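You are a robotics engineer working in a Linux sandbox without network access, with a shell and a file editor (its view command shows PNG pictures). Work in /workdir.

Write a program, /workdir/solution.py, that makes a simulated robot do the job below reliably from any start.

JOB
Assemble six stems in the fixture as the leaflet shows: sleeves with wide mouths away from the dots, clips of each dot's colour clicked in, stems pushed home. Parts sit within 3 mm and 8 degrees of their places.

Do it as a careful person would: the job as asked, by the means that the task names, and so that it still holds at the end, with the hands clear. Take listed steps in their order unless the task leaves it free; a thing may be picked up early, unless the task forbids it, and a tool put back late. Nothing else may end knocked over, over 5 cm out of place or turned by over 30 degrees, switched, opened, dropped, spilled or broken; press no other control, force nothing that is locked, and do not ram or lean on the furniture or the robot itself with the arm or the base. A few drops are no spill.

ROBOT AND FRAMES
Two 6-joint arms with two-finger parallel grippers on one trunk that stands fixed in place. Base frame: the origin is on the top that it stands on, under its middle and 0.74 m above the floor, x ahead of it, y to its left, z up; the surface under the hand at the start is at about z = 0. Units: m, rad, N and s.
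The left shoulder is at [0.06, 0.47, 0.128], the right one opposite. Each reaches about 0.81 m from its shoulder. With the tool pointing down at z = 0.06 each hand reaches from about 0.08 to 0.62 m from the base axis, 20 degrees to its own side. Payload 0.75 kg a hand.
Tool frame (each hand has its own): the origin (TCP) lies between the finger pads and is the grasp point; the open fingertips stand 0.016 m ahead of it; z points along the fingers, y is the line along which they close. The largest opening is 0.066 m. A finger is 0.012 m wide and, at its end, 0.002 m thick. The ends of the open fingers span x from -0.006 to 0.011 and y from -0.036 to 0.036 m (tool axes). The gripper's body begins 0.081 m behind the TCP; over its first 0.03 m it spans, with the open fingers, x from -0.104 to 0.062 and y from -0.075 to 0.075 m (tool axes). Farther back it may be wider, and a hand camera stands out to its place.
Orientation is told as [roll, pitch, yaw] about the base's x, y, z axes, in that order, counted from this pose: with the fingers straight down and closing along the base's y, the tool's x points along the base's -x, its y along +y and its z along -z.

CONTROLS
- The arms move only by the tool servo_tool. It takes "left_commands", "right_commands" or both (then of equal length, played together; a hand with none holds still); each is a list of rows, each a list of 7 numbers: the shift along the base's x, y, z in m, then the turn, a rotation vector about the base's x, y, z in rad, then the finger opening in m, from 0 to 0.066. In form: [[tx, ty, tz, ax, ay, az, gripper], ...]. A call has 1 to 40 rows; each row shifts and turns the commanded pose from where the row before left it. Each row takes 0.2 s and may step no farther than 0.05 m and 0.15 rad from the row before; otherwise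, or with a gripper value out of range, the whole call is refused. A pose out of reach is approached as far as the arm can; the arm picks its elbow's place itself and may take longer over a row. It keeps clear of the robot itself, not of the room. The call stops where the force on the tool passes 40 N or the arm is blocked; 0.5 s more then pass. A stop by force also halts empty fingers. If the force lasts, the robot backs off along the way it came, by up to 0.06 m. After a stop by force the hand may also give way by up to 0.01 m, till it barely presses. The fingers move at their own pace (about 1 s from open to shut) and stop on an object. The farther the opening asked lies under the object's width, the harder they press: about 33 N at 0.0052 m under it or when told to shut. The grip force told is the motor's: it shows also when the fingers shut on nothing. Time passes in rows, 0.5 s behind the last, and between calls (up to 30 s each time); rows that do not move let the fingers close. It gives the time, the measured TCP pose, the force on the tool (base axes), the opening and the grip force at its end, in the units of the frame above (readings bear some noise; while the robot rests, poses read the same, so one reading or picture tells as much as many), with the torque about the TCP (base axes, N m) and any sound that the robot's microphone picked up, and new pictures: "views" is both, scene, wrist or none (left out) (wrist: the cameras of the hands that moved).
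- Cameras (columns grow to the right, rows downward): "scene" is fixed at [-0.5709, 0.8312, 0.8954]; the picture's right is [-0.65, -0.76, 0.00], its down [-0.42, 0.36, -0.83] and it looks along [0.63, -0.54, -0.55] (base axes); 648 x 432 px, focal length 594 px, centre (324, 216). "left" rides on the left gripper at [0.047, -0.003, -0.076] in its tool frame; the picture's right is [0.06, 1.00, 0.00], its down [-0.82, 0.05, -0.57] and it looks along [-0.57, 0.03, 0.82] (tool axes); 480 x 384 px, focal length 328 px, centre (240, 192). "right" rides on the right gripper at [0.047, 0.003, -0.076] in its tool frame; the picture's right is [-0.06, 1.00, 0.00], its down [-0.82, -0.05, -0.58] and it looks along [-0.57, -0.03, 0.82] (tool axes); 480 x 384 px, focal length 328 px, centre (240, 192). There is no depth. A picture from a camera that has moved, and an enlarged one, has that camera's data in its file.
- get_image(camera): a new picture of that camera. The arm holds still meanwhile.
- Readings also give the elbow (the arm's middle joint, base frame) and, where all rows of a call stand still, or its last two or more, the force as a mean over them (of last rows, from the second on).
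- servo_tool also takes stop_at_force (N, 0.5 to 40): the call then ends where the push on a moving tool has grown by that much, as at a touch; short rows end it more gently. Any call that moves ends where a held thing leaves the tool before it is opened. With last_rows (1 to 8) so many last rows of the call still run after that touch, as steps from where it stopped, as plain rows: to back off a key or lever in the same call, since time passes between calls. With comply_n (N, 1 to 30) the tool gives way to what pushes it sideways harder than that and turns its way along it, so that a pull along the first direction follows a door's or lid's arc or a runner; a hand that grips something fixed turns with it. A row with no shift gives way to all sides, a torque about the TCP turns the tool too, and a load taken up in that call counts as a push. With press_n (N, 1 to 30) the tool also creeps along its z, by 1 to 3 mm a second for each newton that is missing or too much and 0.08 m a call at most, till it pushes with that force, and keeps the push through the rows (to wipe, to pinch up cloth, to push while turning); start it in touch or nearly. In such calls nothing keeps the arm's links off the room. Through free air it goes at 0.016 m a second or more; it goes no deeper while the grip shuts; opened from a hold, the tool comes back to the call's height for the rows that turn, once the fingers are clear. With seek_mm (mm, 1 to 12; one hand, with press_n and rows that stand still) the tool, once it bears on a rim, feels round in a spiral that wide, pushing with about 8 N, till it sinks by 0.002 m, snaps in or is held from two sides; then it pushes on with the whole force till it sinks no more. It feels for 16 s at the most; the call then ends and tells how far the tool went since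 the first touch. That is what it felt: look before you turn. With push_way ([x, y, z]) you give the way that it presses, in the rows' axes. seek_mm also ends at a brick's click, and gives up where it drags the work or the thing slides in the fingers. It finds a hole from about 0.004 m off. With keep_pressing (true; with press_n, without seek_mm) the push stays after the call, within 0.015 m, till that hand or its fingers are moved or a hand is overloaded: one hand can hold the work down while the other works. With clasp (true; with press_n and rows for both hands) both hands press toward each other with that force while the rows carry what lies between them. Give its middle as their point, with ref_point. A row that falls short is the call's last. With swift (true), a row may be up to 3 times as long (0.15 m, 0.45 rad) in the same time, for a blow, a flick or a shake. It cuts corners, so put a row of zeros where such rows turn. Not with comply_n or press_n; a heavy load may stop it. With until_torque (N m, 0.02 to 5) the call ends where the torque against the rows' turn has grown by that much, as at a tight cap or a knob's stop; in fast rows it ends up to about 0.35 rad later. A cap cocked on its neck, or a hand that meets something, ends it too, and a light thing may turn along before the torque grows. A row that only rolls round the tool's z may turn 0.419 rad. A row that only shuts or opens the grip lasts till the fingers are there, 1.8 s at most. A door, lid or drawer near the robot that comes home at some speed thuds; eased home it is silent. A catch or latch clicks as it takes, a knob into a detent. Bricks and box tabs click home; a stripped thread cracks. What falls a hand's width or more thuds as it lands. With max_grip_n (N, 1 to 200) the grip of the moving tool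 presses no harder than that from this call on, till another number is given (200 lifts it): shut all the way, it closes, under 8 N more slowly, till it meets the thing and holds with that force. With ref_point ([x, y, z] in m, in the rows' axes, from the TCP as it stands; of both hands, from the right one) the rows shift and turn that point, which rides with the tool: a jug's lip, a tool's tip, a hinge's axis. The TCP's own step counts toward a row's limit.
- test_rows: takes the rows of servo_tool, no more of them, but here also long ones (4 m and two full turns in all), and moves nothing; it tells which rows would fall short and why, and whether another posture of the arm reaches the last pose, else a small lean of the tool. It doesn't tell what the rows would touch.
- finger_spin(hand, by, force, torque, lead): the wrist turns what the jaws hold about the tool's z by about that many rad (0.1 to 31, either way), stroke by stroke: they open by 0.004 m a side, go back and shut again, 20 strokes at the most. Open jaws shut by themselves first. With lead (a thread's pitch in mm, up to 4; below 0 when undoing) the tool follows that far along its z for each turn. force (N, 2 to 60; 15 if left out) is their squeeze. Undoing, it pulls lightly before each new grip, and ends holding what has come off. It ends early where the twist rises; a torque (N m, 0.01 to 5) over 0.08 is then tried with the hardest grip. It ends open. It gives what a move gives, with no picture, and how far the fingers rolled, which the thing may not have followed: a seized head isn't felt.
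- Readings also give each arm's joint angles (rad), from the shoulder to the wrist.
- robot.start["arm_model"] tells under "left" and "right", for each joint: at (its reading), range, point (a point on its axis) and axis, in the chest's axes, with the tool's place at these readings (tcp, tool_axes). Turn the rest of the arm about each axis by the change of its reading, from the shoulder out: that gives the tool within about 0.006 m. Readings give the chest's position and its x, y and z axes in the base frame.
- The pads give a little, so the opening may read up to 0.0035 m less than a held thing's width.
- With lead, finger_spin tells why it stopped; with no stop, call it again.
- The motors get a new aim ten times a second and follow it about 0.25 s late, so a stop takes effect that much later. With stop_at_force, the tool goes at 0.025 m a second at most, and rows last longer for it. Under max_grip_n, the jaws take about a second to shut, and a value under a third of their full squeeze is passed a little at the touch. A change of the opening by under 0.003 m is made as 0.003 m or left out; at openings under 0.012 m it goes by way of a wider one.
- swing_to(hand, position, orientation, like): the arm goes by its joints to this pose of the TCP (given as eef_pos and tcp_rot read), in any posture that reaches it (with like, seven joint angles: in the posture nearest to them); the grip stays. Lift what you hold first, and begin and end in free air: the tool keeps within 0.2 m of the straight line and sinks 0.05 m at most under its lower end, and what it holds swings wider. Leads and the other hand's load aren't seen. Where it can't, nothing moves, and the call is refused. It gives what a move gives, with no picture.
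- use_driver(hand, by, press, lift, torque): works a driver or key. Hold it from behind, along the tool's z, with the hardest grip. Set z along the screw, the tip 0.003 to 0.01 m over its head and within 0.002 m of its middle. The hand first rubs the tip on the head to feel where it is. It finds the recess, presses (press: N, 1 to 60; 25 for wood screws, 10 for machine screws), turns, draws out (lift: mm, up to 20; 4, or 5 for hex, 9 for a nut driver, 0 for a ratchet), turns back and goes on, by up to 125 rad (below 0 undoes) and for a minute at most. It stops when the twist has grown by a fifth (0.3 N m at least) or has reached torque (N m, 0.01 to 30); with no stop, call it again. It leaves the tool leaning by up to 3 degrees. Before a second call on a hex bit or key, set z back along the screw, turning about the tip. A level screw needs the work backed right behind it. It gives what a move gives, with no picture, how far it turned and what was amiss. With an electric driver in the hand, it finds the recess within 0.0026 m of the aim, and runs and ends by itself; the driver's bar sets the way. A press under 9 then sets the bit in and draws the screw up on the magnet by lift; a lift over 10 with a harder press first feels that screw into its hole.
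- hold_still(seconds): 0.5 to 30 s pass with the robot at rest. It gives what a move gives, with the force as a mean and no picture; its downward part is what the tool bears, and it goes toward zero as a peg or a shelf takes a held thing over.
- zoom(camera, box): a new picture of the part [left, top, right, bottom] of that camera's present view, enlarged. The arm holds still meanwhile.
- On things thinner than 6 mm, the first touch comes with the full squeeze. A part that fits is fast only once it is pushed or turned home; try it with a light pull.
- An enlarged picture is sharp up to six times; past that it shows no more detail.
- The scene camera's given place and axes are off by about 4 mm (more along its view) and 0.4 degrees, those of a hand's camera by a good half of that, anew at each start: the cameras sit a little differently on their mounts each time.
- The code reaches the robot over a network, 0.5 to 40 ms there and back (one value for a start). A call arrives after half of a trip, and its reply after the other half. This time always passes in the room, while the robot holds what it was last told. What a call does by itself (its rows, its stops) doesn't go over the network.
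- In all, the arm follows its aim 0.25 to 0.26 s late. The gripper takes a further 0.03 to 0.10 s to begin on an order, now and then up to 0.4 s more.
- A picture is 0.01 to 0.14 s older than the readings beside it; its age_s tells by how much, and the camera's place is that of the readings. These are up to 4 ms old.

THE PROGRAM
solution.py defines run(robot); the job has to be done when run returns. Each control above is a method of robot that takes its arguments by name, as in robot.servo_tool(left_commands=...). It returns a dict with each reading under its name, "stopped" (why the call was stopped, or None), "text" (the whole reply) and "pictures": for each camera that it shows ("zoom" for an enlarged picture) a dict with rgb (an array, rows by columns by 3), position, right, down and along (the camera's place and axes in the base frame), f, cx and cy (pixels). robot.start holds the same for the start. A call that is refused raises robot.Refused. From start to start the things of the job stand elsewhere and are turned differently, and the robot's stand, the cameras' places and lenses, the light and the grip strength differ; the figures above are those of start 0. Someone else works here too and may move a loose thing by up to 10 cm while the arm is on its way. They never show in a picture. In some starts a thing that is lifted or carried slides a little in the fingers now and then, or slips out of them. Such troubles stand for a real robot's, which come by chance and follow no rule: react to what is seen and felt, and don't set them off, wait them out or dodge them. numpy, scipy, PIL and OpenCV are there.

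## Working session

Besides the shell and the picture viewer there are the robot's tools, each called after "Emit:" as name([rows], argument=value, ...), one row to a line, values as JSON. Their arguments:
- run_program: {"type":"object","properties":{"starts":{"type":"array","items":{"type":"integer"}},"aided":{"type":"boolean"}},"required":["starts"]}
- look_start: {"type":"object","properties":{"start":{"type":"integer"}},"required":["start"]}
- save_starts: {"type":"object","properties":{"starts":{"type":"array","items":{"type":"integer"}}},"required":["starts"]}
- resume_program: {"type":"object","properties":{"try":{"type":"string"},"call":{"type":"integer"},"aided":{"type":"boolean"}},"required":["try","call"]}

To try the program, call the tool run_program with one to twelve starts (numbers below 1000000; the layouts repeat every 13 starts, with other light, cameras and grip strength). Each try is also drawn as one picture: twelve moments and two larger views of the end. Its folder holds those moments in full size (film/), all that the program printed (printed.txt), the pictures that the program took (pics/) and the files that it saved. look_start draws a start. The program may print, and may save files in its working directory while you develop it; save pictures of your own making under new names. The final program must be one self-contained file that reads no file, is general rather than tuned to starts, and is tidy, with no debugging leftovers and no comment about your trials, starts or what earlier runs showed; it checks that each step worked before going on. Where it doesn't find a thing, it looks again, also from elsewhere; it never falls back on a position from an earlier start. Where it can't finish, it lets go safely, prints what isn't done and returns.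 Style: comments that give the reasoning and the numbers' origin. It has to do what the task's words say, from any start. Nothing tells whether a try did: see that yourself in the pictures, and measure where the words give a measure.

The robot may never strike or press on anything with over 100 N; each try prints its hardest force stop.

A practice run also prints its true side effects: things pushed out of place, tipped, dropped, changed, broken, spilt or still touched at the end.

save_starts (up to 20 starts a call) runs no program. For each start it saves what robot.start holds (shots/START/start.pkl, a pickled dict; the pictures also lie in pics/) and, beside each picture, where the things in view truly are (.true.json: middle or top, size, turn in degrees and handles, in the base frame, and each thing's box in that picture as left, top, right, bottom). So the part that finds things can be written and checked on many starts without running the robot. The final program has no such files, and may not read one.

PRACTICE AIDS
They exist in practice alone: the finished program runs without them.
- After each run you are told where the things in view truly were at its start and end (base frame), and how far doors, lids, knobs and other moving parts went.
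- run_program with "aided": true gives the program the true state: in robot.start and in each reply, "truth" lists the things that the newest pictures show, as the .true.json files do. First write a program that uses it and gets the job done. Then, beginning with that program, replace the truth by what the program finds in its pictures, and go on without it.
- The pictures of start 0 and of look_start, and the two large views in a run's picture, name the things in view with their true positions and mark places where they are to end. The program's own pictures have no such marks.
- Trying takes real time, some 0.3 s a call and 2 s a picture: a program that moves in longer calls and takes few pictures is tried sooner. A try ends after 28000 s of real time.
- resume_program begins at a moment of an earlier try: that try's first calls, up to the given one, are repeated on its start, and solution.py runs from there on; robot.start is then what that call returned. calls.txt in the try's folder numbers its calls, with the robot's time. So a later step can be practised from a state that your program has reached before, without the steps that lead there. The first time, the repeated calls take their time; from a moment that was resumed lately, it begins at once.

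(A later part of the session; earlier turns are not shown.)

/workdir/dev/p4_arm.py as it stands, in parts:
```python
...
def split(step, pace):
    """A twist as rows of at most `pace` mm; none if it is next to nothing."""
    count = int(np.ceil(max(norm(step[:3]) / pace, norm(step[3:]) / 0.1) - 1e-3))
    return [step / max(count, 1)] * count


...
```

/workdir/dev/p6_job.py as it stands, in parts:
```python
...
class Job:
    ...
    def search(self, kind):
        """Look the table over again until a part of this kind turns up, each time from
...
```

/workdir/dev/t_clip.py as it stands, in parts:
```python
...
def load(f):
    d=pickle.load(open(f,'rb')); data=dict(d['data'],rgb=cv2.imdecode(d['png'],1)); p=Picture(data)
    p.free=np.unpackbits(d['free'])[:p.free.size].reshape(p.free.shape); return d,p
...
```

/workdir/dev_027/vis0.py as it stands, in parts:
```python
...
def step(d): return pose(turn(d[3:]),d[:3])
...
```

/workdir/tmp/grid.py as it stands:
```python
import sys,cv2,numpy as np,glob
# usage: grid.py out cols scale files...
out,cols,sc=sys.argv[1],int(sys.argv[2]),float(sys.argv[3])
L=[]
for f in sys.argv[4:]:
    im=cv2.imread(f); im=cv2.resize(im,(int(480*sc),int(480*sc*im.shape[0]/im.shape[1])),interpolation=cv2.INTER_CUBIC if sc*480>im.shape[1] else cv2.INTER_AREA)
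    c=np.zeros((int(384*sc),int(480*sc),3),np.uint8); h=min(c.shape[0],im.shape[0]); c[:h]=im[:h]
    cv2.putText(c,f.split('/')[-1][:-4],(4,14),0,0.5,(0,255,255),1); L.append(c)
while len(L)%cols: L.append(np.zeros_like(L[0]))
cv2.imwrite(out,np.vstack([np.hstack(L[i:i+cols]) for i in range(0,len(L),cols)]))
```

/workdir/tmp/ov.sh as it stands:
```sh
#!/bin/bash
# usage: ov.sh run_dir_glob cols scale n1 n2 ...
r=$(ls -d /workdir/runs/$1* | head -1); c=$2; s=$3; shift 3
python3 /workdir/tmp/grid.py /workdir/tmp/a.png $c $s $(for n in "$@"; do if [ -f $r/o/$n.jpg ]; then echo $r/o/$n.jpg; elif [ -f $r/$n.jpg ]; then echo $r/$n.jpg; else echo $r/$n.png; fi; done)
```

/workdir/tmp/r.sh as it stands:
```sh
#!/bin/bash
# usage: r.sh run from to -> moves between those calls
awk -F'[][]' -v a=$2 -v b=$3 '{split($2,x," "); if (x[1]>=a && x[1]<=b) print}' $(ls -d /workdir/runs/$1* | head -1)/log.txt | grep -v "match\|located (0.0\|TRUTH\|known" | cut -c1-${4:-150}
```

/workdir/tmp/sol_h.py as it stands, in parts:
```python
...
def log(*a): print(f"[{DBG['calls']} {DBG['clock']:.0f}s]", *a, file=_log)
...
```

Emit:
run_program(starts=[3,1,8,0], aided=true)

```text
start 3: the program ran to its end; ended at 1285 s after 974 calls; force stops 0; side effects: none; picture: runs/035_start3/film.png
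truly, at the start (base frame, m): large grey sleeve middle [0.507, -0.415, 0.013], turned -106.0 degrees; thick orange stem middle [0.267, 0.216, 0.006], turned -79.0 degrees; large grey sleeve middle [0.286, -0.46, 0.013], turned 99.0 degrees; thick orange stem middle [0.106, 0.294, 0.006], turned -112.0 degrees; large grey sleeve middle [0.368, -0.251, 0.013], turned -110.0 degrees; thick orange stem middle [0.325, 0.276, 0.006], turned -88.0 degrees; large grey sleeve middle [0.409, -0.4, 0.013], turned -53.0 degrees; thick orange stem middle [0.38, 0.224, 0.006], turned -85.0 degrees; large grey sleeve middle [0.638, -0.296, 0.013], turned -16.0 degrees; thick orange stem middle [0.447, 0.332, 0.006], turned -94.0 degrees; large grey sleeve middle [0.444, -0.264, 0.013], turned -91.0 degrees; thick orange stem middle [0.64, 0.338, 0.006], turned -54.0 degrees; clip board middle [0.147, -0.288, 0.008], turned -70.0 degrees
truly, at the end (base frame, m): large grey sleeve middle [0.388, 0.002, 0.043], turned -90.0 degrees; thick orange stem middle [0.245, -0.031, 0.04], turned -90.0 degrees; large grey sleeve middle [0.245, 0.002, 0.043], turned -90.0 degrees; thick orange stem middle [0.106, 0.294, 0.006], turned -112.0 degrees; large grey sleeve middle [0.437, 0.001, 0.043], turned -90.0 degrees; thick orange stem middle [0.325, 0.276, 0.006], turned -88.0 degrees; large grey sleeve middle [0.34, 0.003, 0.043], turned -90.0 degrees; thick orange stem middle [0.38, 0.224, 0.006], turned -85.0 degrees; large grey sleeve middle [0.485, 0.002, 0.043], turned -90.0 degrees; thick orange stem middle [0.447, 0.332, 0.006], turned -94.0 degrees; large grey sleeve middle [0.293, 0.001, 0.043], turned -90.0 degrees; thick orange stem middle [0.64, 0.338, 0.006], turned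 -54.0 degrees; red clip middle [0.245, -0.001, 0.055], turned -89.0 degrees; blue clip middle [0.141, -0.27, 0.02], turned -70.0 degrees; green clip middle [0.167, -0.342, 0.02], turned -70.0 degrees; blue clip middle [0.293, -0.002, 0.055], turned -91.0 degrees
Bay 6: the sleeve is caught on the posts.
Bay 2: no blue clip can be taken.
Bay 2: no blue clip can be taken.
Bay 2: no blue clip can be taken.
Bay 2: no blue clip can be taken.
Bay 3: the right arm did not get there.
Bay 3: the right arm did not get there.
Bay 3: the right arm did not get there.
Bay 3: the right arm did not get there.
Bay 3: the right arm did not get there.
Bay 3: the right arm did not get there.
Bay 3: the right arm did not get there.
Bay 3: the right arm did not get there.
Not done: bay 3 can't be finished.

start 1: the program ran to its end; ended at 1363 s after 1057 calls; force stops 0; side effects: none; picture: runs/035_start1/film.png
truly, at the start (base frame, m): large grey sleeve middle [0.074, -0.227, 0.013], turned -80.0 degrees; thick orange stem middle [0.154, 0.187, 0.006], turned 85.0 degrees; large grey sleeve middle [0.488, -0.247, 0.013], turned 178.0 degrees; thick orange stem middle [0.256, 0.204, 0.006], turned -73.0 degrees; large grey sleeve middle [0.309, -0.311, 0.013], turned 91.0 degrees; thick orange stem middle [0.324, 0.31, 0.006], turned -88.0 degrees; large grey sleeve middle [0.451, -0.364, 0.013], turned -81.0 degrees; thick orange stem middle [0.371, 0.349, 0.006], turned -86.0 degrees; large grey sleeve middle [0.455, -0.139, 0.013], turned -10.0 degrees; thick orange stem middle [0.42, 0.225, 0.006], turned -92.0 degrees; large grey sleeve middle [0.246, -0.498, 0.013], turned -120.0 degrees; thick orange stem middle [0.598, 0.342, 0.006], turned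 -114.0 degrees; red clip middle [0.242, -0.184, 0.02], turned -92.0 degrees; blue clip middle [0.239, -0.26, 0.02], turned -92.0 degrees; green clip middle [0.236, -0.335, 0.02], turned -92.0 degrees; blue clip middle [0.237, -0.297, 0.02], turned -92.0 degrees
truly, at the end (base frame, m): large grey sleeve middle [0.485, 0.001, 0.043], turned -90.0 degrees; thick orange stem middle [0.246, -0.031, 0.04], turned -90.0 degrees; large grey sleeve middle [0.293, 0.001, 0.043], turned -90.0 degrees; thick orange stem middle [0.294, -0.031, 0.04], turned -90.0 degrees; large grey sleeve middle [0.437, 0.001, 0.043], turned -90.0 degrees; thick orange stem middle [0.437, -0.031, 0.04], turned -90.0 degrees; large grey sleeve middle [0.39, 0.001, 0.043], turned -90.0 degrees; thick orange stem middle [0.39, -0.031, 0.04], turned -90.0 degrees; large grey sleeve middle [0.245, 0.001, 0.043], turned -90.0 degrees; thick orange stem middle [0.342, -0.031, 0.04], turned -90.0 degrees; large grey sleeve middle [0.342, 0.001, 0.043], turned -90.0 degrees; thick orange stem middle [0.484, -0.031, 0.04], turned -90.0 degrees; red clip middle [0.245, -0.002, 0.055], turned -90.0 degrees; blue clip middle [0.39, -0.002, 0.055], turned -90.0 degrees; green clip middle [0.342, -0.002, 0.055], turned -91.0 degrees; blue clip middle [0.293, -0.002, 0.055], turned -89.0 degrees
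Bay 1: the stem is not home.
Bay 3: the sleeve is caught on the posts.
Bay 3: the sleeve is caught on the posts.
Bay 6: the sleeve is caught on the posts.
Bay 6: the sleeve is caught on the posts.
Bay 6: the sleeve is caught on the posts.
Bay 6: the sleeve is caught on the posts.
Bay 6: the sleeve is caught on the posts.
Bay 6: the sleeve is caught on the posts.
Bay 6: the sleeve has turned in the fingers.
Bay 3: the stem is not home.
Bay 4: the stem is stuck.
Bay 4: the stem is stuck.

start 8: the program ran to its end; ended at 1246 s after 893 calls; force stops 0; side effects: none; picture: runs/035_start8/film.png
truly, at the start (base frame, m): large grey sleeve middle [0.124, -0.053, 0.013], turned -92.0 degrees; thick orange stem middle [0.063, 0.258, 0.006], turned 161.0 degrees; large grey sleeve middle [0.513, -0.408, 0.013], turned 169.0 degrees; thick orange stem middle [0.483, 0.341, 0.006], turned 94.0 degrees; large grey sleeve middle [0.233, -0.137, 0.013], turned 1.0 degrees; thick orange stem middle [0.258, 0.307, 0.006], turned 86.0 degrees; large grey sleeve middle [0.412, -0.297, 0.013], turned -10.0 degrees; thick orange stem middle [0.352, 0.381, 0.006], turned -80.0 degrees; large grey sleeve middle [0.365, -0.173, 0.013], turned 132.0 degrees; thick orange stem middle [0.242, 0.121, 0.006], turned -167.0 degrees; large grey sleeve middle [-0.014, -0.213, 0.013], turned -111.0 degrees; thick orange stem middle [0.421, 0.288, 0.006], turned -90.0 degrees; clip board middle [0.211, -0.293, 0.008], turned -87.0 degrees; cordless inspection lamp middle [0.051, 0.739, 0.238], turned -145.0 degrees
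truly, at the end (base frame, m): large grey sleeve middle [0.434, 0.001, 0.043], turned -90.0 degrees; thick orange stem middle [0.434, -0.032, 0.04], turned -90.0 degrees; large grey sleeve middle [0.34, 0.001, 0.043], turned -90.0 degrees; thick orange stem middle [0.243, -0.031, 0.04], turned -90.0 degrees; large grey sleeve middle [0.196, 0.001, 0.043], turned -90.0 degrees; thick orange stem middle [0.388, -0.031, 0.04], turned -90.0 degrees; large grey sleeve middle [0.243, 0.001, 0.043], turned -90.0 degrees; thick orange stem middle [0.341, -0.031, 0.04], turned -90.0 degrees; large grey sleeve middle [0.291, 0.001, 0.043], turned -90.0 degrees; thick orange stem middle [0.196, -0.031, 0.04], turned -90.0 degrees; large grey sleeve middle [0.388, 0.001, 0.043], turned -90.0 degrees; thick orange stem middle [0.292, -0.031, 0.04], turned -90.0 degrees; red clip middle [0.434, -0.002, 0.055], turned -90.0 degrees; green clip middle [0.291, -0.002, 0.055], turned -90.0 degrees; green clip middle [0.388, -0.002, 0.055], turned -90.0 degrees; red clip middle [0.196, -0.002, 0.055], turned -89.0 degrees
Bay 4: the sleeve does not sit in its cradle.
Bay 6: the right arm can't reach.
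Bay 6: the right arm can't reach.
Bay 6: the stem is stuck.

start 0: the program ran to its end; ended at 1346 s after 1026 calls; force stops 0; side effects: none; picture: runs/035_start0/film.png
truly, at the start (base frame, m): large grey sleeve middle [0.15, -0.043, 0.013], turned -97.0 degrees; thick orange stem middle [0.12, 0.244, 0.006], turned -117.0 degrees; large grey sleeve middle [0.324, -0.347, 0.013], turned 94.0 degrees; thick orange stem middle [0.29, 0.396, 0.006], turned -93.0 degrees; large grey sleeve middle [0.423, -0.181, 0.013], turned 158.0 degrees; thick orange stem middle [0.339, 0.298, 0.006], turned -86.0 degrees; large grey sleeve middle [0.091, -0.27, 0.013], turned 151.0 degrees; thick orange stem middle [0.387, 0.274, 0.006], turned -94.0 degrees; large grey sleeve middle [0.515, -0.309, 0.013], turned -99.0 degrees; thick orange stem middle [0.432, 0.308, 0.006], turned -90.0 degrees; large grey sleeve middle [0.434, -0.407, 0.013], turned -80.0 degrees; thick orange stem middle [0.557, 0.338, 0.006], turned 38.0 degrees; red clip middle [0.255, -0.164, 0.02], turned -93.0 degrees; blue clip middle [0.251, -0.24, 0.02], turned -93.0 degrees; green clip middle [0.247, -0.316, 0.02], turned -93.0 degrees; blue clip middle [0.249, -0.278, 0.02], turned -93.0 degrees
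truly, at the end (base frame, m): large grey sleeve middle [0.245, 0.001, 0.043], turned -90.0 degrees; thick orange stem middle [0.486, -0.031, 0.04], turned -90.0 degrees; large grey sleeve middle [0.437, 0.001, 0.043], turned -90.0 degrees; thick orange stem middle [0.438, -0.031, 0.04], turned -90.0 degrees; large grey sleeve middle [0.293, 0.001, 0.043], turned -90.0 degrees; thick orange stem middle [0.244, -0.031, 0.04], turned -90.0 degrees; large grey sleeve middle [0.485, 0.001, 0.043], turned -90.0 degrees; thick orange stem middle [0.293, -0.031, 0.04], turned -90.0 degrees; large grey sleeve middle [0.389, 0.001, 0.043], turned -90.0 degrees; thick orange stem middle [0.342, -0.031, 0.04], turned -90.0 degrees; large grey sleeve middle [0.342, 0.001, 0.043], turned -90.0 degrees; thick orange stem middle [0.389, -0.031, 0.04], turned -90.0 degrees; red clip middle [0.245, -0.002, 0.055], turned -88.0 degrees; green clip middle [0.342, -0.002, 0.055], turned -92.0 degrees; blue clip middle [0.293, -0.002, 0.055], turned -92.0 degrees; green clip middle [0.437, -0.002, 0.055], turned -91.0 degrees
Bay 1: the left arm did not get there.
Bay 1: the fingers did not close on the sleeve.
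Bay 1: the fingers did not close on the sleeve.
Bay 4: the sleeve is caught on the posts.
Bay 4: the sleeve is caught on the posts.
Bay 5: the sleeve is caught on the posts.
Bay 5: the sleeve does not sit in its cradle.
Bay 6: the right arm did not get there.
Bay 6: the sleeve is caught on the posts.
Bay 2: the clip has not clicked in.
Bay 5: the sleeve does not sit in its cradle.
Bay 5: the sleeve is caught on the posts.
Bay 5: the stem is not home.
```

```bash
cd /workdir; awk '/STEP clip 1/{f=1} f' runs/035_start3/log.txt | grep -v "match\|  [rl] \| known\|TRUTH" | cut -c1-150 | head -40; echo ...; awk '/STEP clip 2/{f=1} f' runs/035_start3/log.txt | grep -v "match\| known\|TRUTH" | cut -c1-170 | head -24
```

```text
[341 545s] STEP clip 1 real 472s
[341 545s]  CHOSE ('blue clip', '(-212.7,-306.4,20.0|0.0,0.0,-70.8)', 'right', 6.4, '(-2.5,0.0,0.5|0.0,-30.0,180.0)', 'square')
[342 554s]   go (-200.3,-341.9,90.0|0.0,-30.0,109.2) off [ 2.9 -1.1 19.5]
[343 554s]   located (-211.6,-308.4,20.0|0.1,-0.0,-69.2) score 0.47 hand (-197.4,-343.0,109.7|2.1,-27.7,110.2)
[344 556s]   go (-207.1,-320.1,46.5|0.0,-30.0,110.8) off [ 2.3 -1.  -1.6]
[345 556s]   located NONE score 0.23 hand (-204.9,-321.1,44.9|1.0,-30.3,110.7)
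[346 557s]   go (-194.7,-345.4,90.0|1.0,-30.3,110.7) off [-0.1  4.9  1.1]
[347 560s]   go (-80.0,-318.5,154.2|0.0,0.0,180.0) off [ 1.9 -4.4 -2.3]
[350 560s]  CHOSE ('blue clip', '(-210.9,-308.6,20.0|0.0,0.0,-70.1)', 'right', 6.0, '(-2.5,0.0,0.5|0.0,-30.0,180.0)', 'square')
[351 564s]   go (-198.1,-343.9,90.0|0.0,-30.0,109.9) off [-1.8 -0.   4.7]
[352 564s]   located NONE score 0.43 hand (-199.8,-344.0,94.7|-0.5,-28.5,110.0)
[353 568s]   go (-79.3,-318.7,154.2|0.0,0.0,180.0) off [ 0.5 -1.6 -3.5]
[356 568s]  CHOSE ('blue clip', '(-211.2,-308.0,20.0|0.0,0.0,-71.9)', 'right', 6.7, '(-2.5,0.0,0.5|0.0,-30.0,180.0)', 'square')
[357 572s]   go (-199.5,-343.8,90.0|0.0,-30.0,108.1) off [-0.6 -2.8  4.9]
[358 572s]   located (-211.7,-308.8,20.0|0.4,-0.0,-69.1) score 0.51 hand (-200.1,-346.6,95.1|-0.3,-28.3,108.0)
[359 574s]   go (-207.2,-320.5,46.5|0.0,-30.0,110.9) off [-0.2  0.9 -1.5]
[360 574s]   located NONE score 0.21 hand (-207.4,-319.6,45.0|1.3,-30.1,110.2)
[361 575s]   go (-197.4,-343.7,90.0|1.3,-30.1,110.2) off [3.4 1.7 3.3]
[362 578s]   go (-80.1,-319.0,154.2|0.0,0.0,180.0) off [ 1.2 -3.6 -4.1]
[365 578s]  CHOSE ('blue clip', '(-211.5,-308.0,20.0|0.0,0.0,-70.6)', 'right', 6.2, '(-2.5,0.0,0.5|0.0,-30.0,180.0)', 'square')
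[366 582s]   go (-199.0,-343.5,90.0|0.0,-30.0,109.4) off [-1.   0.2  5.3]
[367 582s]   located NONE score 0.44 hand (-199.9,-343.3,95.3|-0.6,-28.1,109.9)
[368 586s]   go (-79.9,-318.1,154.2|0.0,0.0,180.0) off [-0.4 -2.6 -3. ]
[371 586s]  CHOSE ('blue clip', '(-211.0,-308.3,20.0|0.0,0.0,-70.9)', 'right', 6.3, '(-2.5,0.0,0.5|0.0,-30.0,180.0)', 'square')
[372 590s]   go (-198.7,-343.8,90.0|-0.0,-30.0,109.1) off [-2.2 -2.2  5.3]
[373 590s]   located (-211.9,-308.3,20.0|0.6,-0.0,-68.9) score 0.50 hand (-200.9,-346.1,95.4|-0.3,-28.5,109.0)
[374 592s]   go (-207.4,-319.9,46.5|0.0,-30.0,111.1) off [-0.8 -0.1  0.5]
[375 592s]   located NONE score 0.25 hand (-208.2,-320.0,47.0|0.8,-30.1,110.6)
[376 593s]   go (-198.7,-343.1,90.0|0.8,-30.1,110.6) off [3.9 1.9 2.2]
[377 596s]   go (-80.3,-318.4,154.2|0.0,0.0,180.0) off [ 1.3 -1.9 -5.5]
[380 596s]  CHOSE ('blue clip', '(-210.9,-308.2,20.0|0.0,0.0,-71.6)', 'right', 6.5, '(-2.5,0.0,0.5|0.0,-30.0,180.0)', 'square')
[381 600s]   go (-199.0,-343.9,90.0|-0.0,-30.0,108.4) off [-1.4 -0.7  6.3]
[382 600s]   located (-212.0,-308.6,20.0|0.4,-0.1,-69.1) score 0.50 hand (-200.4,-344.6,96.2|-0.3,-28.1,108.6)
[383 602s]   go (-207.5,-320.3,46.5|0.0,-30.0,110.9) off [ 1.9  0.1 -2.8]
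[384 602s]   located NONE score 0.19 hand (-205.6,-320.1,43.7|1.3,-30.2,110.0)
[385 604s]   go (-195.3,-345.1,90.0|1.3,-30.2,110.0) off [2.8 1.4 3.5]
[386 606s]   go (-80.4,-318.7,154.2|0.0,0.0,180.0) off [-0.3 -2.1 -2. ]
[389 606s]  CHOSE ('blue clip', '(-212.0,-308.3,20.0|0.0,0.0,-71.2)', 'right', 6.6, '(-2.5,0.0,0.5|0.0,-30.0,180.0)', 'square')
[390 611s]   go (-199.8,-343.9,90.0|0.0,-30.0,108.8) off [-2.6 -2.9  4.8]
[391 611s]   located (-211.8,-308.6,20.0|0.7,-0.0,-69.2) score 0.50 hand (-202.4,-346.9,95.0|-0.1,-28.5,108.5)
...
[938 1242s] STEP clip 2 real 959s
[938 1242s]  CHOSE ('green clip', '(-199.5,-341.3,20.0|0.0,0.0,-70.2)', 'right', 5.7, '(-2.0,0.0,-0.0|0.0,-23.0,180.0)', 'square')
[939 1252s]   r 37 [ -29.9 -317.3    3.2] g66  -> [ 269.4 -319.7  122.6] F [4.0, 3.9, -0.1] w66.0 
[939 1252s]   go (-92.7,-320.5,93.1|0.1,0.2,-174.5) off [ 2.7 -2.2 11.5]
[940 1255s]   r 11 [-93.8 -45.5 -13.9] g66  -> [ 176.6 -365.7  111.5] F [3.7, 1.8, 0.4] w66.0 
[940 1255s]   go (-190.1,-367.4,90.0|0.0,-23.0,109.8) off [ 0.9 -0.3  2.7]
[941 1255s]   located NONE score 0.37 hand (-189.2,-367.7,92.7|0.1,-22.0,110.0)
[942 1257s]   r 6 [ 47.8 -86.8  60.3] g66  -> [ 222.1 -451.7  168.9] F [-2.7, 0.7, -4.5] w66.0 
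[942 1257s]   go (-142.5,-460.3,154.2|0.0,0.0,120.0) off [ 2.9  1.4 -2.7]
[943 1257s]  CHOSE ('green clip', '(-187.1,-380.7,20.0|0.0,0.0,-71.5)', 'right', 4.8, '(-1.4,0.0,-0.6|0.0,16.0,0.0)', 'square')
[944 1264s]   r 28 [-39.5  52.3 -63.3] g66  -> [ 184.5 -399.4  109.6] F [0.7, -0.6, 1.8] w66.0 
[944 1264s]   go (-181.1,-398.6,90.0|0.0,16.0,-71.5) off [-2.1  1.5  3.2]
[945 1264s]   located (-185.4,-380.4,20.1|-0.1,0.0,-71.2) score 0.62 hand (-183.2,-397.1,92.7|-1.6,16.2,-71.1)
[946 1265s]   r 2 [  0.4  10.1 -44.7] g66  -> [ 184.  -398.3  101.5] F [1.2, -0.8, 3.1] w66.0 {'right hand out of reach, approached as far as the arm can': "row 1 (row 1:
[946 1265s] MISHAP the right arm did not get there
[948 1266s]   r 2 [ 5.3 -2.4 12.6] g66  -> [ 185.6 -400.3  108.4] F [0.1, 0.3, -3.6] w66.0 
[948 1266s]   go (-183.1,-397.4,90.0|-1.3,16.3,-71.5) off [ 1.3 -0.5  1.5]
[948 1266s]  CHOSE ('green clip', '(-185.4,-380.4,20.0|0.0,0.0,-71.2)', 'right', 4.4, '(-1.4,0.0,-0.6|0.0,16.0,0.0)', 'square')
[949 1266s]   located (-185.9,-380.9,20.0|-0.0,0.0,-70.5) score 0.64 hand (-181.9,-397.8,91.3|-0.3,16.3,-71.2)
[950 1268s]   r 3 [ -5.5  11.7 -50.7] g66  -> [ 185.9 -399.5  101.5] F [0.5, -1.3, 2.5] w66.0 {'right hand out of reach, approached as far as the arm can': "row 2 (row 2:
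[950 1268s] MISHAP the right arm did not get there
[952 1269s]   r 2 [ 5.4 -2.5 12.8] g66  -> [ 185.2 -401.6  109.6] F [-0.1, 1.5, -3.4] w66.0 
[952 1269s]   go (-181.3,-398.6,90.0|-1.2,16.3,-71.4) off [-1.1 -0.5  2.6]
[952 1269s]  CHOSE ('green clip', '(-185.9,-380.9,20.0|0.0,0.0,-70.5)', 'right', 4.4, '(-1.4,0.0,-0.6|0.0,16.0,0.0)', 'square')
```

```bash
cd /workdir; grep "^\[946 " runs/035_start3/log.txt | head -1 | cut -c100-700; grep -h "out of reach" runs/035_*/log.txt | grep -o "^\[[0-9]* \|(row [0-9]*: [^)]*)" | paste - - | head -20; python3 - <<'E'
import pickle,numpy as np
f=open('/workdir/runs/035_start3/raw.pkl','rb')
while True:
    try: n,k,r=pickle.load(f)
    except EOFError: break
    if n in (944,946,950): print(n,r['right_joint angles'],r['right_elbow'],r['right_eef_pos'],r['right_tcp_rot'])
E
tmp/ov.sh 035_start3 3 0.42 343 345 352 941 349 945
```

```text
ht hand out of reach, approached as far as the arm can': "row 1 (row 1: the arm would meet the robot's body; short by 0.014 m and 0.017 rad)"}
[72 	(row 1: the arm would meet the robot's body; short by 0.017 m and 0.0 rad)
[79 	(row 2: the arm would meet the robot's body; short by 0.007 m and 0.0 rad)
[80 	(row 1: the arm would meet the robot's body; short by 0.007 m and 0.0 rad)
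[81 	(row 1: the arm would meet the robot's body; short by 0.006 m and 0.017 rad)
[82 	(row 1: the arm would meet the robot's body; short by 0.007 m and 0.0 rad)
[83 	(row 1: the arm would meet the robot's body; short by 0.006 m and 0.0 rad)
[84 	(row 1: the arm would meet the robot's body; short by 0.007 m and 0.0 rad)
[85 	(row 1: the arm would meet the robot's body; short by 0.007 m and 0.017 rad)
[86 	(row 3: the arm would meet the robot's body; short by 0.004 m and 0.0 rad)
[87 	(row 1: the arm would meet the robot's body; short by 0.006 m and 0.0 rad)
[93 	(row 3: the arm would meet the robot's body; short by 0.007 m and 0.0 rad)
[95 	(row 1: the arm would meet the robot's body; short by 0.007 m and 0.017 rad)
[96 	(row 1: the arm would meet the robot's body; short by 0.007 m and 0.0 rad)
[97 	(row 2: the arm would meet the robot's body; short by 0.006 m and 0.0 rad)
[98 	(row 2: the arm would meet the robot's body; short by 0.006 m and 0.0 rad)
[99 	(row 1: the arm would meet the robot's body; short by 0.004 m and 0.0 rad)
[100 	(row 2: the arm would meet the robot's body; short by 0.007 m and 0.017 rad)
[101 	(row 2: the arm would meet the robot's body; short by 0.007 m and 0.0 rad)
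[102 	(row 1: the arm would meet the robot's body; short by 0.007 m and 0.0 rad)
[103 	(row 2: the arm would meet the robot's body; short by 0.004 m and 0.0 rad)
944 [0.099, -0.651, 0.0, 2.571, 0.304, 1.319, 1.25] [-0.074, -0.4832, 0.403] [0.1845, -0.3994, 0.1096] [-0.015, 0.305, -1.244]
946 [0.105, -0.644, 0.0, 2.597, 0.309, 1.281, 1.251] [-0.072, -0.484, 0.404] [0.184, -0.3983, 0.1015] [-0.01, 0.306, -1.253]
950 [0.096, -0.639, 0.0, 2.594, 0.311, 1.281, 1.239] [-0.0701, -0.483, 0.404] [0.1859, -0.3995, 0.1015] [-0.009, 0.306, -1.25]
```

View /workdir/tmp/a.png

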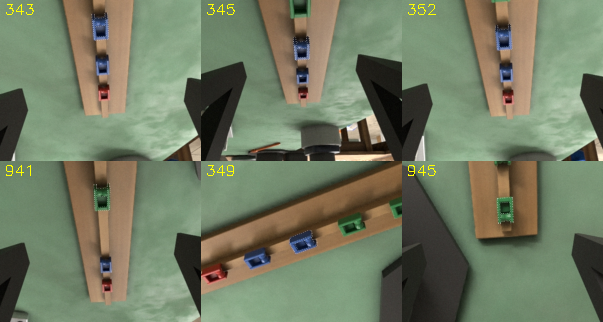

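```bash
cd /workdir; grep -h "out of reach" runs/035_start0/log.txt | awk '{printf "%s ", $1}'; echo; tmp/r.sh 035_start0 68 88 150 | grep -v "  [rl] "; python3 - <<'E'
import pickle,numpy as np
f=open('/workdir/runs/035_start0/raw.pkl','rb')
while True:
    try: n,k,r=pickle.load(f)
    except EOFError: break
    if n in (72,77,79,80,85,86,103): print(n,r['left_joint angles'],r['left_eef_pos'],r['left_tcp_rot'])
E
grep -h "MISHAP\|SHUNT" runs/035_start0/log.txt | cut -c1-170
```

```text
[72 [79 [80 [81 [82 [83 [84 [85 [86 [87 [93 [95 [96 [97 [98 [99 [100 [101 [102 [103 [115 [400 [401 [402 [403 [404 [405 [406 [412 [413 [414 [415 [417 [418 [419 
[69 167s] PREPARED rbgbgr 19 (342.2,13.8,0.0|-0.0,-0.0,1.5) (357.0,1.4,2.5|0.0,0.0,-1.0) [('sl', 52, -188, 12, 0.57), ('sl', 174, -180, 13, 0.51), ('b
[69 167s] CHECKPOINT sleeve0 69
[69 167s] STEP sleeve 0 real 252s
[69 167s]  CHOSE ('sleeve', '(-212.2,-49.7,12.5|0.0,0.0,-97.0)', 'left', 6.1, '(4.6,0.0,-4.6|0.0,-16.0,0.0)', 'square')
[70 186s]   go (-209.9,-31.0,90.0|0.0,-16.0,-97.0) off [ 2.   2.2 -2.3]
[71 186s]   located (-214.1,-39.4,12.4|0.1,0.2,-96.0) score 0.68 hand (-207.6,-30.4,89.3|0.3,-14.7,-96.8)
[72 189s] MISHAP the left arm did not get there
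[74 190s]   go (-207.9,-28.9,90.0|0.4,-15.2,-96.6) off [-1.5 -1.7 -0.8]
[74 190s]  CHOSE ('sleeve', '(-214.1,-39.3,12.5|0.0,0.0,-96.0)', 'left', 6.1, '(4.6,0.0,-4.6|0.0,-16.0,0.0)', 'square')
[75 192s]   go (-212.1,-20.5,90.0|0.0,-16.0,-96.0) off [-0.8 -0.1  1.3]
[76 192s]   located (-214.1,-38.7,12.5|0.0,0.1,-96.5) score 0.69 hand (-213.0,-20.7,91.6|0.1,-16.2,-96.0)
[77 196s]   go (-213.6,-35.0,36.7|-0.0,-16.0,-96.5) off [ 3.2  2.8 -0.9]
[78 196s]   located (-213.7,-39.1,12.4|-0.2,0.0,-96.6) score 0.61 hand (-210.7,-31.9,36.2|0.1,-16.0,-96.5)
[79 197s]   go (-213.8,-39.3,23.3|0.0,-16.0,-96.6) off [ 2.8  4.3 12.7]
[80 198s]   go (-214.0,-41.3,16.5|0.0,-16.0,-96.6) off [ 2.1  5.5 19.6]
[81 198s]   go (-214.0,-41.3,16.5|-0.1,-17.2,-96.6) off [ 2.1  5.3 19.6]
[82 199s]   go (-214.0,-41.3,16.5|-0.1,-17.2,-96.6) off [ 2.1  5.3 19.6]
[83 200s]   go (-214.0,-41.3,16.5|-0.1,-17.2,-96.6) off [ 2.1  4.8 19.6]
[84 200s]   go (-214.0,-41.3,16.5|-0.1,-17.2,-96.6) off [ 2.1  4.8 19.5]
[85 201s]   go (-214.3,-43.7,7.9|0.0,-16.0,-96.6) off [ 2.3  7.3 28. ]
[86 202s]   go (-214.3,-43.7,7.9|-0.0,-17.2,-96.6) off [ 1.2  8.2 15.4]
[87 203s]   go (-214.3,-43.7,7.9|-0.1,-17.2,-96.6) off [ 1.4  7.8 15.3]
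72 [1.335, 0.429, 0.0, 1.438, 0.072, 1.1, -0.414] [0.1652, -0.0195, 0.0913] [0.007, -0.187, -1.721]
77 [1.335, 0.476, 0.0, 1.524, 0.093, 0.956, -0.436] [0.1625, -0.0198, 0.0465] [0.0, -0.201, -1.723]
79 [1.337, 0.485, 0.0, 1.513, 0.093, 0.956, -0.433] [0.1622, -0.0228, 0.0461] [0.002, -0.204, -1.723]
80 [1.339, 0.485, 0.0, 1.513, 0.093, 0.955, -0.431] [0.1613, -0.0235, 0.0463] [0.002, -0.206, -1.723]
85 [1.339, 0.485, 0.0, 1.513, 0.093, 0.951, -0.431] [0.1612, -0.0242, 0.046] [0.003, -0.209, -1.723]
86 [1.339, 0.506, 0.0, 1.522, 0.099, 0.93, -0.431] [0.1601, -0.0233, 0.0333] [-0.007, -0.201, -1.717]
103 [1.339, 0.503, 0.0, 1.527, 0.108, 0.927, -0.443] [0.1588, -0.0238, 0.0346] [-0.011, -0.21, -1.723]
[72 189s] MISHAP the left arm did not get there
[89 205s] MISHAP the fingers did not close on the sleeve
[105 222s] MISHAP the fingers did not close on the sleeve
[285 449s] MISHAP the sleeve is caught on the posts
[296 461s] MISHAP the sleeve is caught on the posts
[351 536s] MISHAP the sleeve is caught on the posts
[368 554s] MISHAP the sleeve does not sit in its cradle
[395 593s]  CHOSE ('sleeve', '(-271.9,-275.9,12.5|0.0,0.0,150.2)', 'right', 4.5, '(9.4,0.0,-2.5|0.0,-45.0,0.0)', 'SHUNT')
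[406 613s] MISHAP the right arm did not get there
[408 614s]  CHOSE ('sleeve', '(-270.0,-273.7,12.5|0.0,0.0,150.4)', 'right', 3.9, '(9.4,0.0,-2.5|0.0,-45.0,0.0)', 'SHUNT')
[435 654s]  CHOSE ('sleeve', '(-7.3,-302.6,13.2|-42.0,0.0,150.4)', 'right', 0.0, '(1.6,-1.1,-1.7|33.0,0.0,180.0)', 'SHUNT')
[473 710s] MISHAP the sleeve is caught on the posts
[523 761s] MISHAP the clip has not clicked in
[889 1166s] MISHAP the sleeve does not sit in its cradle
[919 1220s] MISHAP the sleeve is caught on the posts
[953 1261s] MISHAP the stem is not home
[969 1278s]  CHOSE ('stem', '(-240.7,242.4,5.5|0.0,0.0,63.7)', 'left', 3.3, '(-12.0,0.0,-4.0|0.0,0.0,180.0)', 'SHUNT')
```

```bash
cd /workdir; cat tmp/vc.py | head -30; grep "match clip" runs/035_start3/log.txt | grep "pic345 \|pic352 \|pic941 " | cut -c1-120;  python3 tmp/vc.py 035_start3 343 345 352 941
```

```text
import sys; sys.path.insert(0,'/workdir/dev'); sys.path.insert(0,'/workdir')
from t_clip import *
L=[]
for n in sys.argv[2:]:
    d,p=load(glob.glob(f'/workdir/runs/{sys.argv[1]}*')[0]+f'/o/{n}.pkl'); ms=[m for m in d['ms'] if m['name']=='clip']; m=max(ms,key=lambda m:m['merit'])
    c=p.project(m['pose'][:3,3]); h=18/m['pose'][2,3]*p.f; s=140/h; M=np.array([[s,0,140-s*c[0]],[0,s,140-s*c[1]]])
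    pal=np.uint8([(128,128,128),(120,160,120),(170,120,70),(255,140,0),(255,0,0),(0,200,0),(0,0,255)])
    a=cv2.warpAffine(cv2.convertScaleAbs(p.rgb,alpha=1.3),M,(280,280)); b=cv2.warpAffine(pal[p.colours()],M,(280,280),flags=0)
    mm=Match(p,CLIPS[m['colour']].shape,m['guess'],m['cov'])
    for u in mm._view(mm.pose)[0]@M[:,:2].T+M[:,2]: cv2.circle(a,tuple(u.astype(int).tolist()),1,(255,255,255))
    L.append(np.vstack([a,b]))
cv2.imwrite('/workdir/tmp/a.png',np.hstack(L)[...,::-1])
[345 556s]    match clip pic345 score 0.23 n 97 d [ 0.1  0.  -0.3  0.5 -0.  -0.4] wh 1.00 m 0.00662 0.07s
[352 564s]    match clip pic352 score 0.43 n 95 d [-0.5 -0.8 -0.   0.3 -0.   1.5] wh 1.00 m 0.0574 0.13s
[352 564s]    match clip pic352 score 0.20 n 98 d [2.6 1.4 1.1 0.1 0.  0.1] wh 1.00 m 0.00633 0.07s
[352 564s]    match clip pic352 score 0.13 n 94 d [ 0.9  0.9 -0.  -0.1  0.   1. ] wh 1.00 m 0.00498 0.05s
[352 564s]    match clip pic352 score 0.05 n 88 d [-2.9 -3.3  0.2  0.1 -0.  10.3] wh 1.00 m 0.000286 0.06s
[941 1255s]    match clip pic941 score 0.37 n 96 d [ 3.6 -1.  -0.2  0.2 -0.  -2.1] wh 1.00 m 0.0226 0.09s
[941 1255s]    match clip pic941 score 0.09 n 91 d [ 1.6 -1.4  0.   0.1  0.  17.3] wh 1.00 m 0.000612 0.06s
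[941 1255s]    match clip pic941 score 0.10 n 94 d [-3.2  1.1  0.1 -0.2  0.1 -1.1] wh 1.00 m 0.00185 0.06s
[941 1255s]    match clip pic941 score 0.06 n 88 d [-2.5  0.7 -0.   0.   0.   9.3] wh 1.00 m 0.000201 0.06s
```

View /workdir/tmp/a.png

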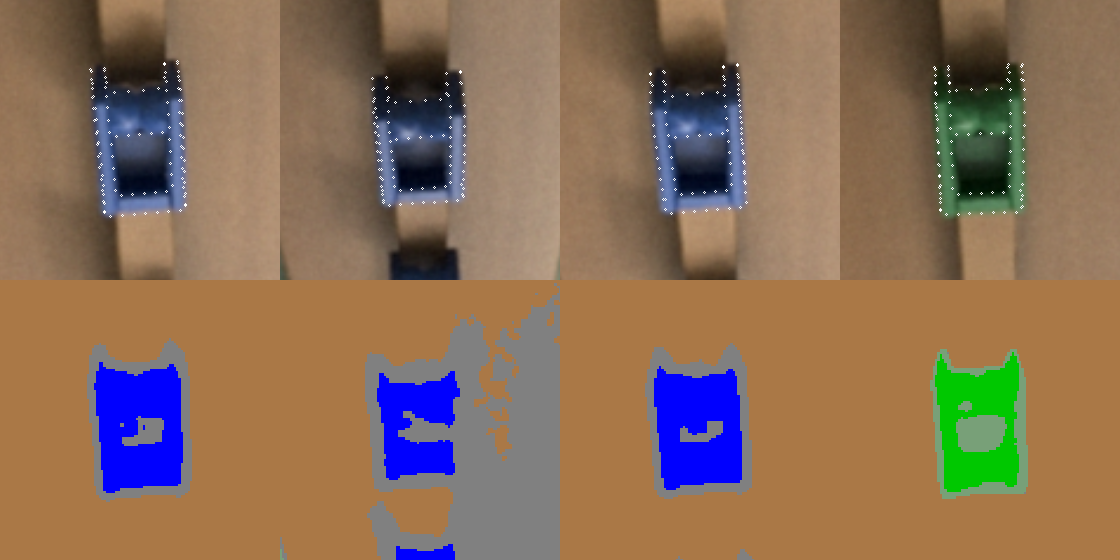

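```bash
cd /workdir; cat > tmp/seat.py <<'E'
import re,sys,glob
for r in sys.argv[1:]:
  for d in sorted(glob.glob(f'/workdir/runs/{r}*')):
    print('==',d[-12:]); step=None; seq=None
    for l in open(d+'/log.txt'):
        m=re.search(r'STEP (\w+) (\d)',l)
        if m: step=m.groups()
        m=re.search(r'^\[(\d+) .*held .* -> \(([-\d.]+),([-\d.]+),([-\d.]+)\|([-\d.]+),([-\d.]+),([-\d.]+)',l)
        if m and abs(float(m[2]))<12 and step[0]=='sleeve': seq=[f'b{step[1]} [{m[1]}] p{float(m[6]):.0f} y{m[3]} r{m[5]} w{float(m[7])%180 if float(m[7])%180<90 else float(m[7])%180-180:.1f}']
        m=re.search(r'go \(([-\d.]+),([-\d.]+),([-\d.]+)\|.*\) off \[(.*)\]',l)
        if m and seq is not None and float(m[3])<60:
            o=list(map(float,m[4].split())); seq.append(f'{float(m[3]):.0f}:{o[0]:+.1f},{o[1]:+.1f},{o[2]:+.1f}')
        if seq and ('MISHAP' in l or re.search(r'\] g42 | g42  ->',l)):
            print(seq[0],' '.join(seq[-5:]),'CAUGHT' if 'MISHAP' in l else 'ok'); seq=None
E
python3 tmp/seat.py 035_start1 035_start0 035_start8 035_start3
```

```text
== s/035_start1
b0 [84] p-1 y-0.0 r0.2 w0.1 51:-0.8,+1.2,-0.5 42:-0.3,-0.1,-0.1 42:+0.7,-2.2,+0.6 38:+0.9,-2.2,-0.3 32:+1.1,-1.6,+2.4 ok
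b1 [209] p-1 y0.0 r0.4 w-0.2 52:+1.4,-0.5,-0.4 42:+0.9,+0.8,+2.1 42:+0.1,-2.5,+0.1 38:+1.0,-2.1,-0.4 33:+0.5,-2.0,+2.6 ok
b2 [232] p-1 y0.0 r0.5 w-0.1 43:+0.4,+1.4,+3.5 43:+1.3,-2.3,+1.3 38:+1.4,-2.2,+3.1 33:+1.1,-2.0,+4.7 32:+1.2,-1.9,+5.0 CAUGHT
b2 [244] p-0 y-0.0 r0.3 w-0.3 43:-0.5,-2.3,-2.3 43:-1.1,-1.9,+3.1 38:+1.4,-2.1,+2.1 33:+1.0,-1.7,+4.2 32:+1.3,-1.8,+9.1 CAUGHT
b2 [276] p-17 y0.0 r0.3 w-0.4 53:-0.7,-0.3,+2.5 44:+0.3,+0.4,-0.1 44:+0.2,-2.5,-0.8 39:+0.7,-2.6,-0.7 34:+0.5,-2.2,+1.9 ok
b3 [299] p-16 y0.1 r0.6 w0.0 54:+1.3,-0.5,-0.3 45:-0.4,+0.7,+1.3 45:-0.4,-1.6,-0.2 40:+0.7,-1.5,+0.2 35:+0.7,-1.1,+2.5 ok
b4 [323] p-30 y-0.1 r0.6 w0.1 47:-0.6,+0.8,+1.7 47:+0.4,-1.6,+0.0 42:+0.7,-1.2,+1.5 38:+0.5,-0.8,+3.9 36:+0.4,-1.0,+2.8 ok
b5 [366] p-30 y0.1 r1.3 w-0.4 45:-0.1,+0.1,+2.4 45:+1.2,-1.1,+3.8 41:+1.5,-1.3,+3.2 36:+2.8,-1.2,+7.1 35:+1.5,-0.9,+6.0 CAUGHT
b5 [379] p-30 y0.1 r1.2 w-0.4 45:+0.7,-0.2,-2.2 45:-0.6,-1.2,+1.7 41:-0.3,-1.0,+4.5 36:+0.7,+3.2,+7.8 35:+1.5,+3.7,+10.4 CAUGHT
b5 [413] p-31 y-0.1 r0.1 w0.1 47:-0.1,-1.5,-2.6 47:+1.3,-0.5,+6.3 43:+0.2,+1.8,+3.4 38:+0.4,+4.0,+5.2 37:+1.3,+3.4,+9.6 CAUGHT
b5 [424] p-30 y0.1 r1.3 w-0.2 46:+0.7,+0.2,+0.3 46:+0.9,-1.5,+0.5 41:+1.5,-1.4,+1.7 36:+2.1,-0.9,+5.4 35:+2.4,-0.8,+6.9 CAUGHT
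b5 [454] p-29 y0.1 r0.9 w-0.5 46:+0.7,-0.4,-0.9 46:+0.8,-1.0,+4.1 41:+0.6,-0.9,+6.5 36:+0.8,+1.2,+9.1 36:+1.1,+1.7,+8.9 CAUGHT
b5 [465] p-28 y0.1 r0.9 w-0.4 46:+0.3,-0.6,-2.5 46:+1.2,-0.8,+6.2 42:-0.7,+1.8,+5.3 37:-0.1,+5.0,+7.2 36:+1.2,+4.0,+11.4 CAUGHT
b5 [544] p-29 y0.1 r1.2 w-0.3 55:-0.1,-0.5,-1.0 46:+0.5,-0.2,+3.4 46:+0.6,-1.4,+1.4 42:+1.0,-1.3,+0.1 37:+1.0,-0.9,+2.7 ok
== s/035_start0
b0 [121] p16 y-0.1 r0.4 w0.1 42:+1.1,+1.8,-0.8 42:+1.2,-1.5,+0.9 37:+0.9,-1.0,+2.0 32:+1.3,-2.0,+3.8 31:+1.4,-1.8,+4.7 ok
b1 [230] p-1 y0.0 r0.3 w-0.1 51:-0.2,-0.7,-1.6 42:-0.4,-0.2,+1.4 42:+1.1,-2.4,+0.7 37:+1.1,-2.9,-0.1 32:+1.1,-2.7,+2.5 ok
b2 [255] p-8 y0.0 r0.8 w-0.1 51:-0.4,+0.7,-0.5 42:-0.3,+0.6,+2.1 42:+0.8,-1.2,+0.2 37:+0.8,-1.5,+1.0 32:+0.6,-1.4,+2.9 ok
b3 [278] p-16 y0.0 r0.8 w-0.1 42:+0.4,-0.2,+0.5 42:+0.7,-1.4,+1.3 38:+0.4,-1.6,-0.8 33:+1.0,-1.2,+5.0 32:+1.4,-1.1,+5.9 CAUGHT
b3 [289] p-14 y0.1 r-0.0 w-0.1 42:+0.8,+0.4,+1.7 42:+1.5,-1.3,-0.5 38:+0.4,-0.1,+1.0 33:+0.6,-0.8,+5.6 32:+1.1,-0.5,+5.5 CAUGHT
b3 [320] p-16 y0.0 r0.4 w0.2 43:-0.5,+0.8,+3.4 43:+0.9,-2.2,-0.3 39:+1.1,-2.0,+0.9 34:+1.1,-1.8,+3.3 33:+1.1,-1.7,+3.9 ok
b4 [344] p-23 y0.1 r0.8 w0.1 43:+0.7,-1.5,-1.1 43:+0.7,-0.8,+3.9 39:+1.9,-1.2,+2.6 34:+1.5,-1.0,+5.2 33:+1.0,-0.8,+8.8 CAUGHT
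b4 [355] p-21 y0.1 r0.8 w0.1 42:+0.7,+0.6,+1.0 42:+1.7,-1.9,+1.2 38:+1.3,-0.8,+2.6 33:+1.0,+0.5,+4.5 32:+0.9,+0.8,+4.8 ok
b4 [384] p-21 y0.1 r-1.3 w-0.3 57:+0.8,+0.5,-0.1 48:+0.1,+1.2,+0.9 48:+1.5,-2.8,-1.0 44:+0.9,-1.9,+0.9 39:+1.5,+0.1,+2.0 ok
b5 [466] p-31 y0.0 r0.8 w0.0 45:-0.1,-0.9,-2.6 45:+1.1,-1.3,+6.3 40:+0.3,+1.1,+4.5 36:+0.2,+1.8,+6.5 35:+0.3,+0.9,+7.5 CAUGHT
b5 [477] p-31 y-0.1 r-0.6 w0.0 54:+0.2,-1.2,-1.2 44:-0.4,-0.3,-0.3 44:+1.4,-1.6,-0.8 40:+0.6,-1.2,-0.9 35:+0.9,-0.5,+2.1 ok
== s/035_start8
b0 [81] p-3 y-0.0 r0.1 w-0.4 58:-0.7,-0.4,-3.2 49:-0.7,+1.3,+1.1 49:-0.1,-2.1,+0.7 44:+0.4,-2.0,-0.5 39:+0.0,-1.6,+1.6 ok
b1 [189] p-1 y0.0 r0.5 w-0.7 44:-1.2,+0.6,+0.0 44:+0.8,-2.1,+0.9 39:+0.8,-1.8,+1.0 34:+0.8,-1.7,+3.0 33:+0.5,-1.4,+2.8 ok
b2 [213] p-0 y0.0 r0.4 w-0.4 53:-0.4,-1.0,-2.5 44:-0.4,-0.3,+1.3 44:-0.5,-1.8,+0.8 39:+0.8,-1.9,-1.5 34:+0.6,-1.6,+1.3 ok
b3 [236] p-9 y0.0 r0.7 w-0.3 54:+0.3,-1.3,-2.3 45:-0.5,+0.4,+2.0 45:+2.1,-2.3,+0.7 41:+2.2,-2.2,-0.8 36:+1.6,-1.5,+2.4 ok
b3 [262] p-0 y-0.0 r-0.7 w0.3 51:+0.7,-0.3,-0.9 42:-0.2,-0.6,+0.4 42:-0.2,-1.4,-0.8 37:-0.3,-1.2,+1.5 32:+0.6,-1.0,+2.0 ok
b4 [354] p-16 y0.0 r0.9 w0.1 54:+1.4,+0.9,-1.7 45:-0.5,-0.4,+0.3 45:+1.2,-1.7,-0.1 41:+0.7,-1.6,+0.0 36:+0.8,-1.0,+2.2 ok
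b5 [397] p-30 y0.1 r0.5 w-1.0 59:-0.7,-0.3,-1.5 48:+0.1,-0.0,+2.5 48:+0.2,-2.0,-0.2 44:+0.6,-1.7,-0.9 39:+0.5,-1.4,+2.1 ok
== s/035_start3
b0 [82] p0 y0.1 r0.9 w-0.5 52:+1.1,+1.1,-1.1 43:+0.4,-0.8,+0.3 43:+1.1,-1.2,+1.8 39:+1.2,-1.1,+3.5 34:+0.2,-1.0,+2.5 ok
b1 [194] p-1 y0.1 r-0.1 w-0.3 52:-0.4,+0.8,+0.4 43:-0.3,+0.6,-2.0 43:-0.7,-1.6,-0.2 38:-0.5,-1.5,-0.6 33:-0.4,-0.9,+1.8 ok
b2 [217] p-8 y-0.0 r0.3 w0.2 45:+0.1,+0.7,+1.6 45:+1.1,-1.6,+0.8 41:+1.4,-1.4,+2.8 36:+0.5,-1.0,+3.7 35:-0.1,-0.9,+2.3 ok
b3 [244] p-17 y-0.1 r0.6 w-1.1 53:+0.3,+0.6,+0.2 44:-0.2,+0.1,+0.8 44:+0.9,-1.8,-0.6 39:+1.1,-1.5,+1.2 34:+0.3,-1.0,+1.5 ok
b4 [269] p-22 y0.3 r1.3 w-0.3 51:-0.0,+0.7,-0.3 42:+0.3,+0.0,+1.2 42:+0.5,-1.6,+1.0 37:+0.0,-2.2,+0.0 32:+0.0,-1.1,+1.9 ok
b5 [316] p-30 y0.1 r0.5 w0.4 45:-0.4,+0.0,-1.6 45:+2.7,-1.0,+6.5 40:-0.0,+2.7,+5.6 36:+0.2,+4.2,+7.6 35:+1.6,+4.0,+11.4 CAUGHT
b5 [328] p-30 y0.1 r0.6 w0.3 54:+3.3,+1.3,+9.9 44:+0.3,+0.7,-4.9 44:+0.6,-3.7,-3.4 40:+0.7,-1.6,-1.7 36:+0.5,-1.0,+1.1 ok
```

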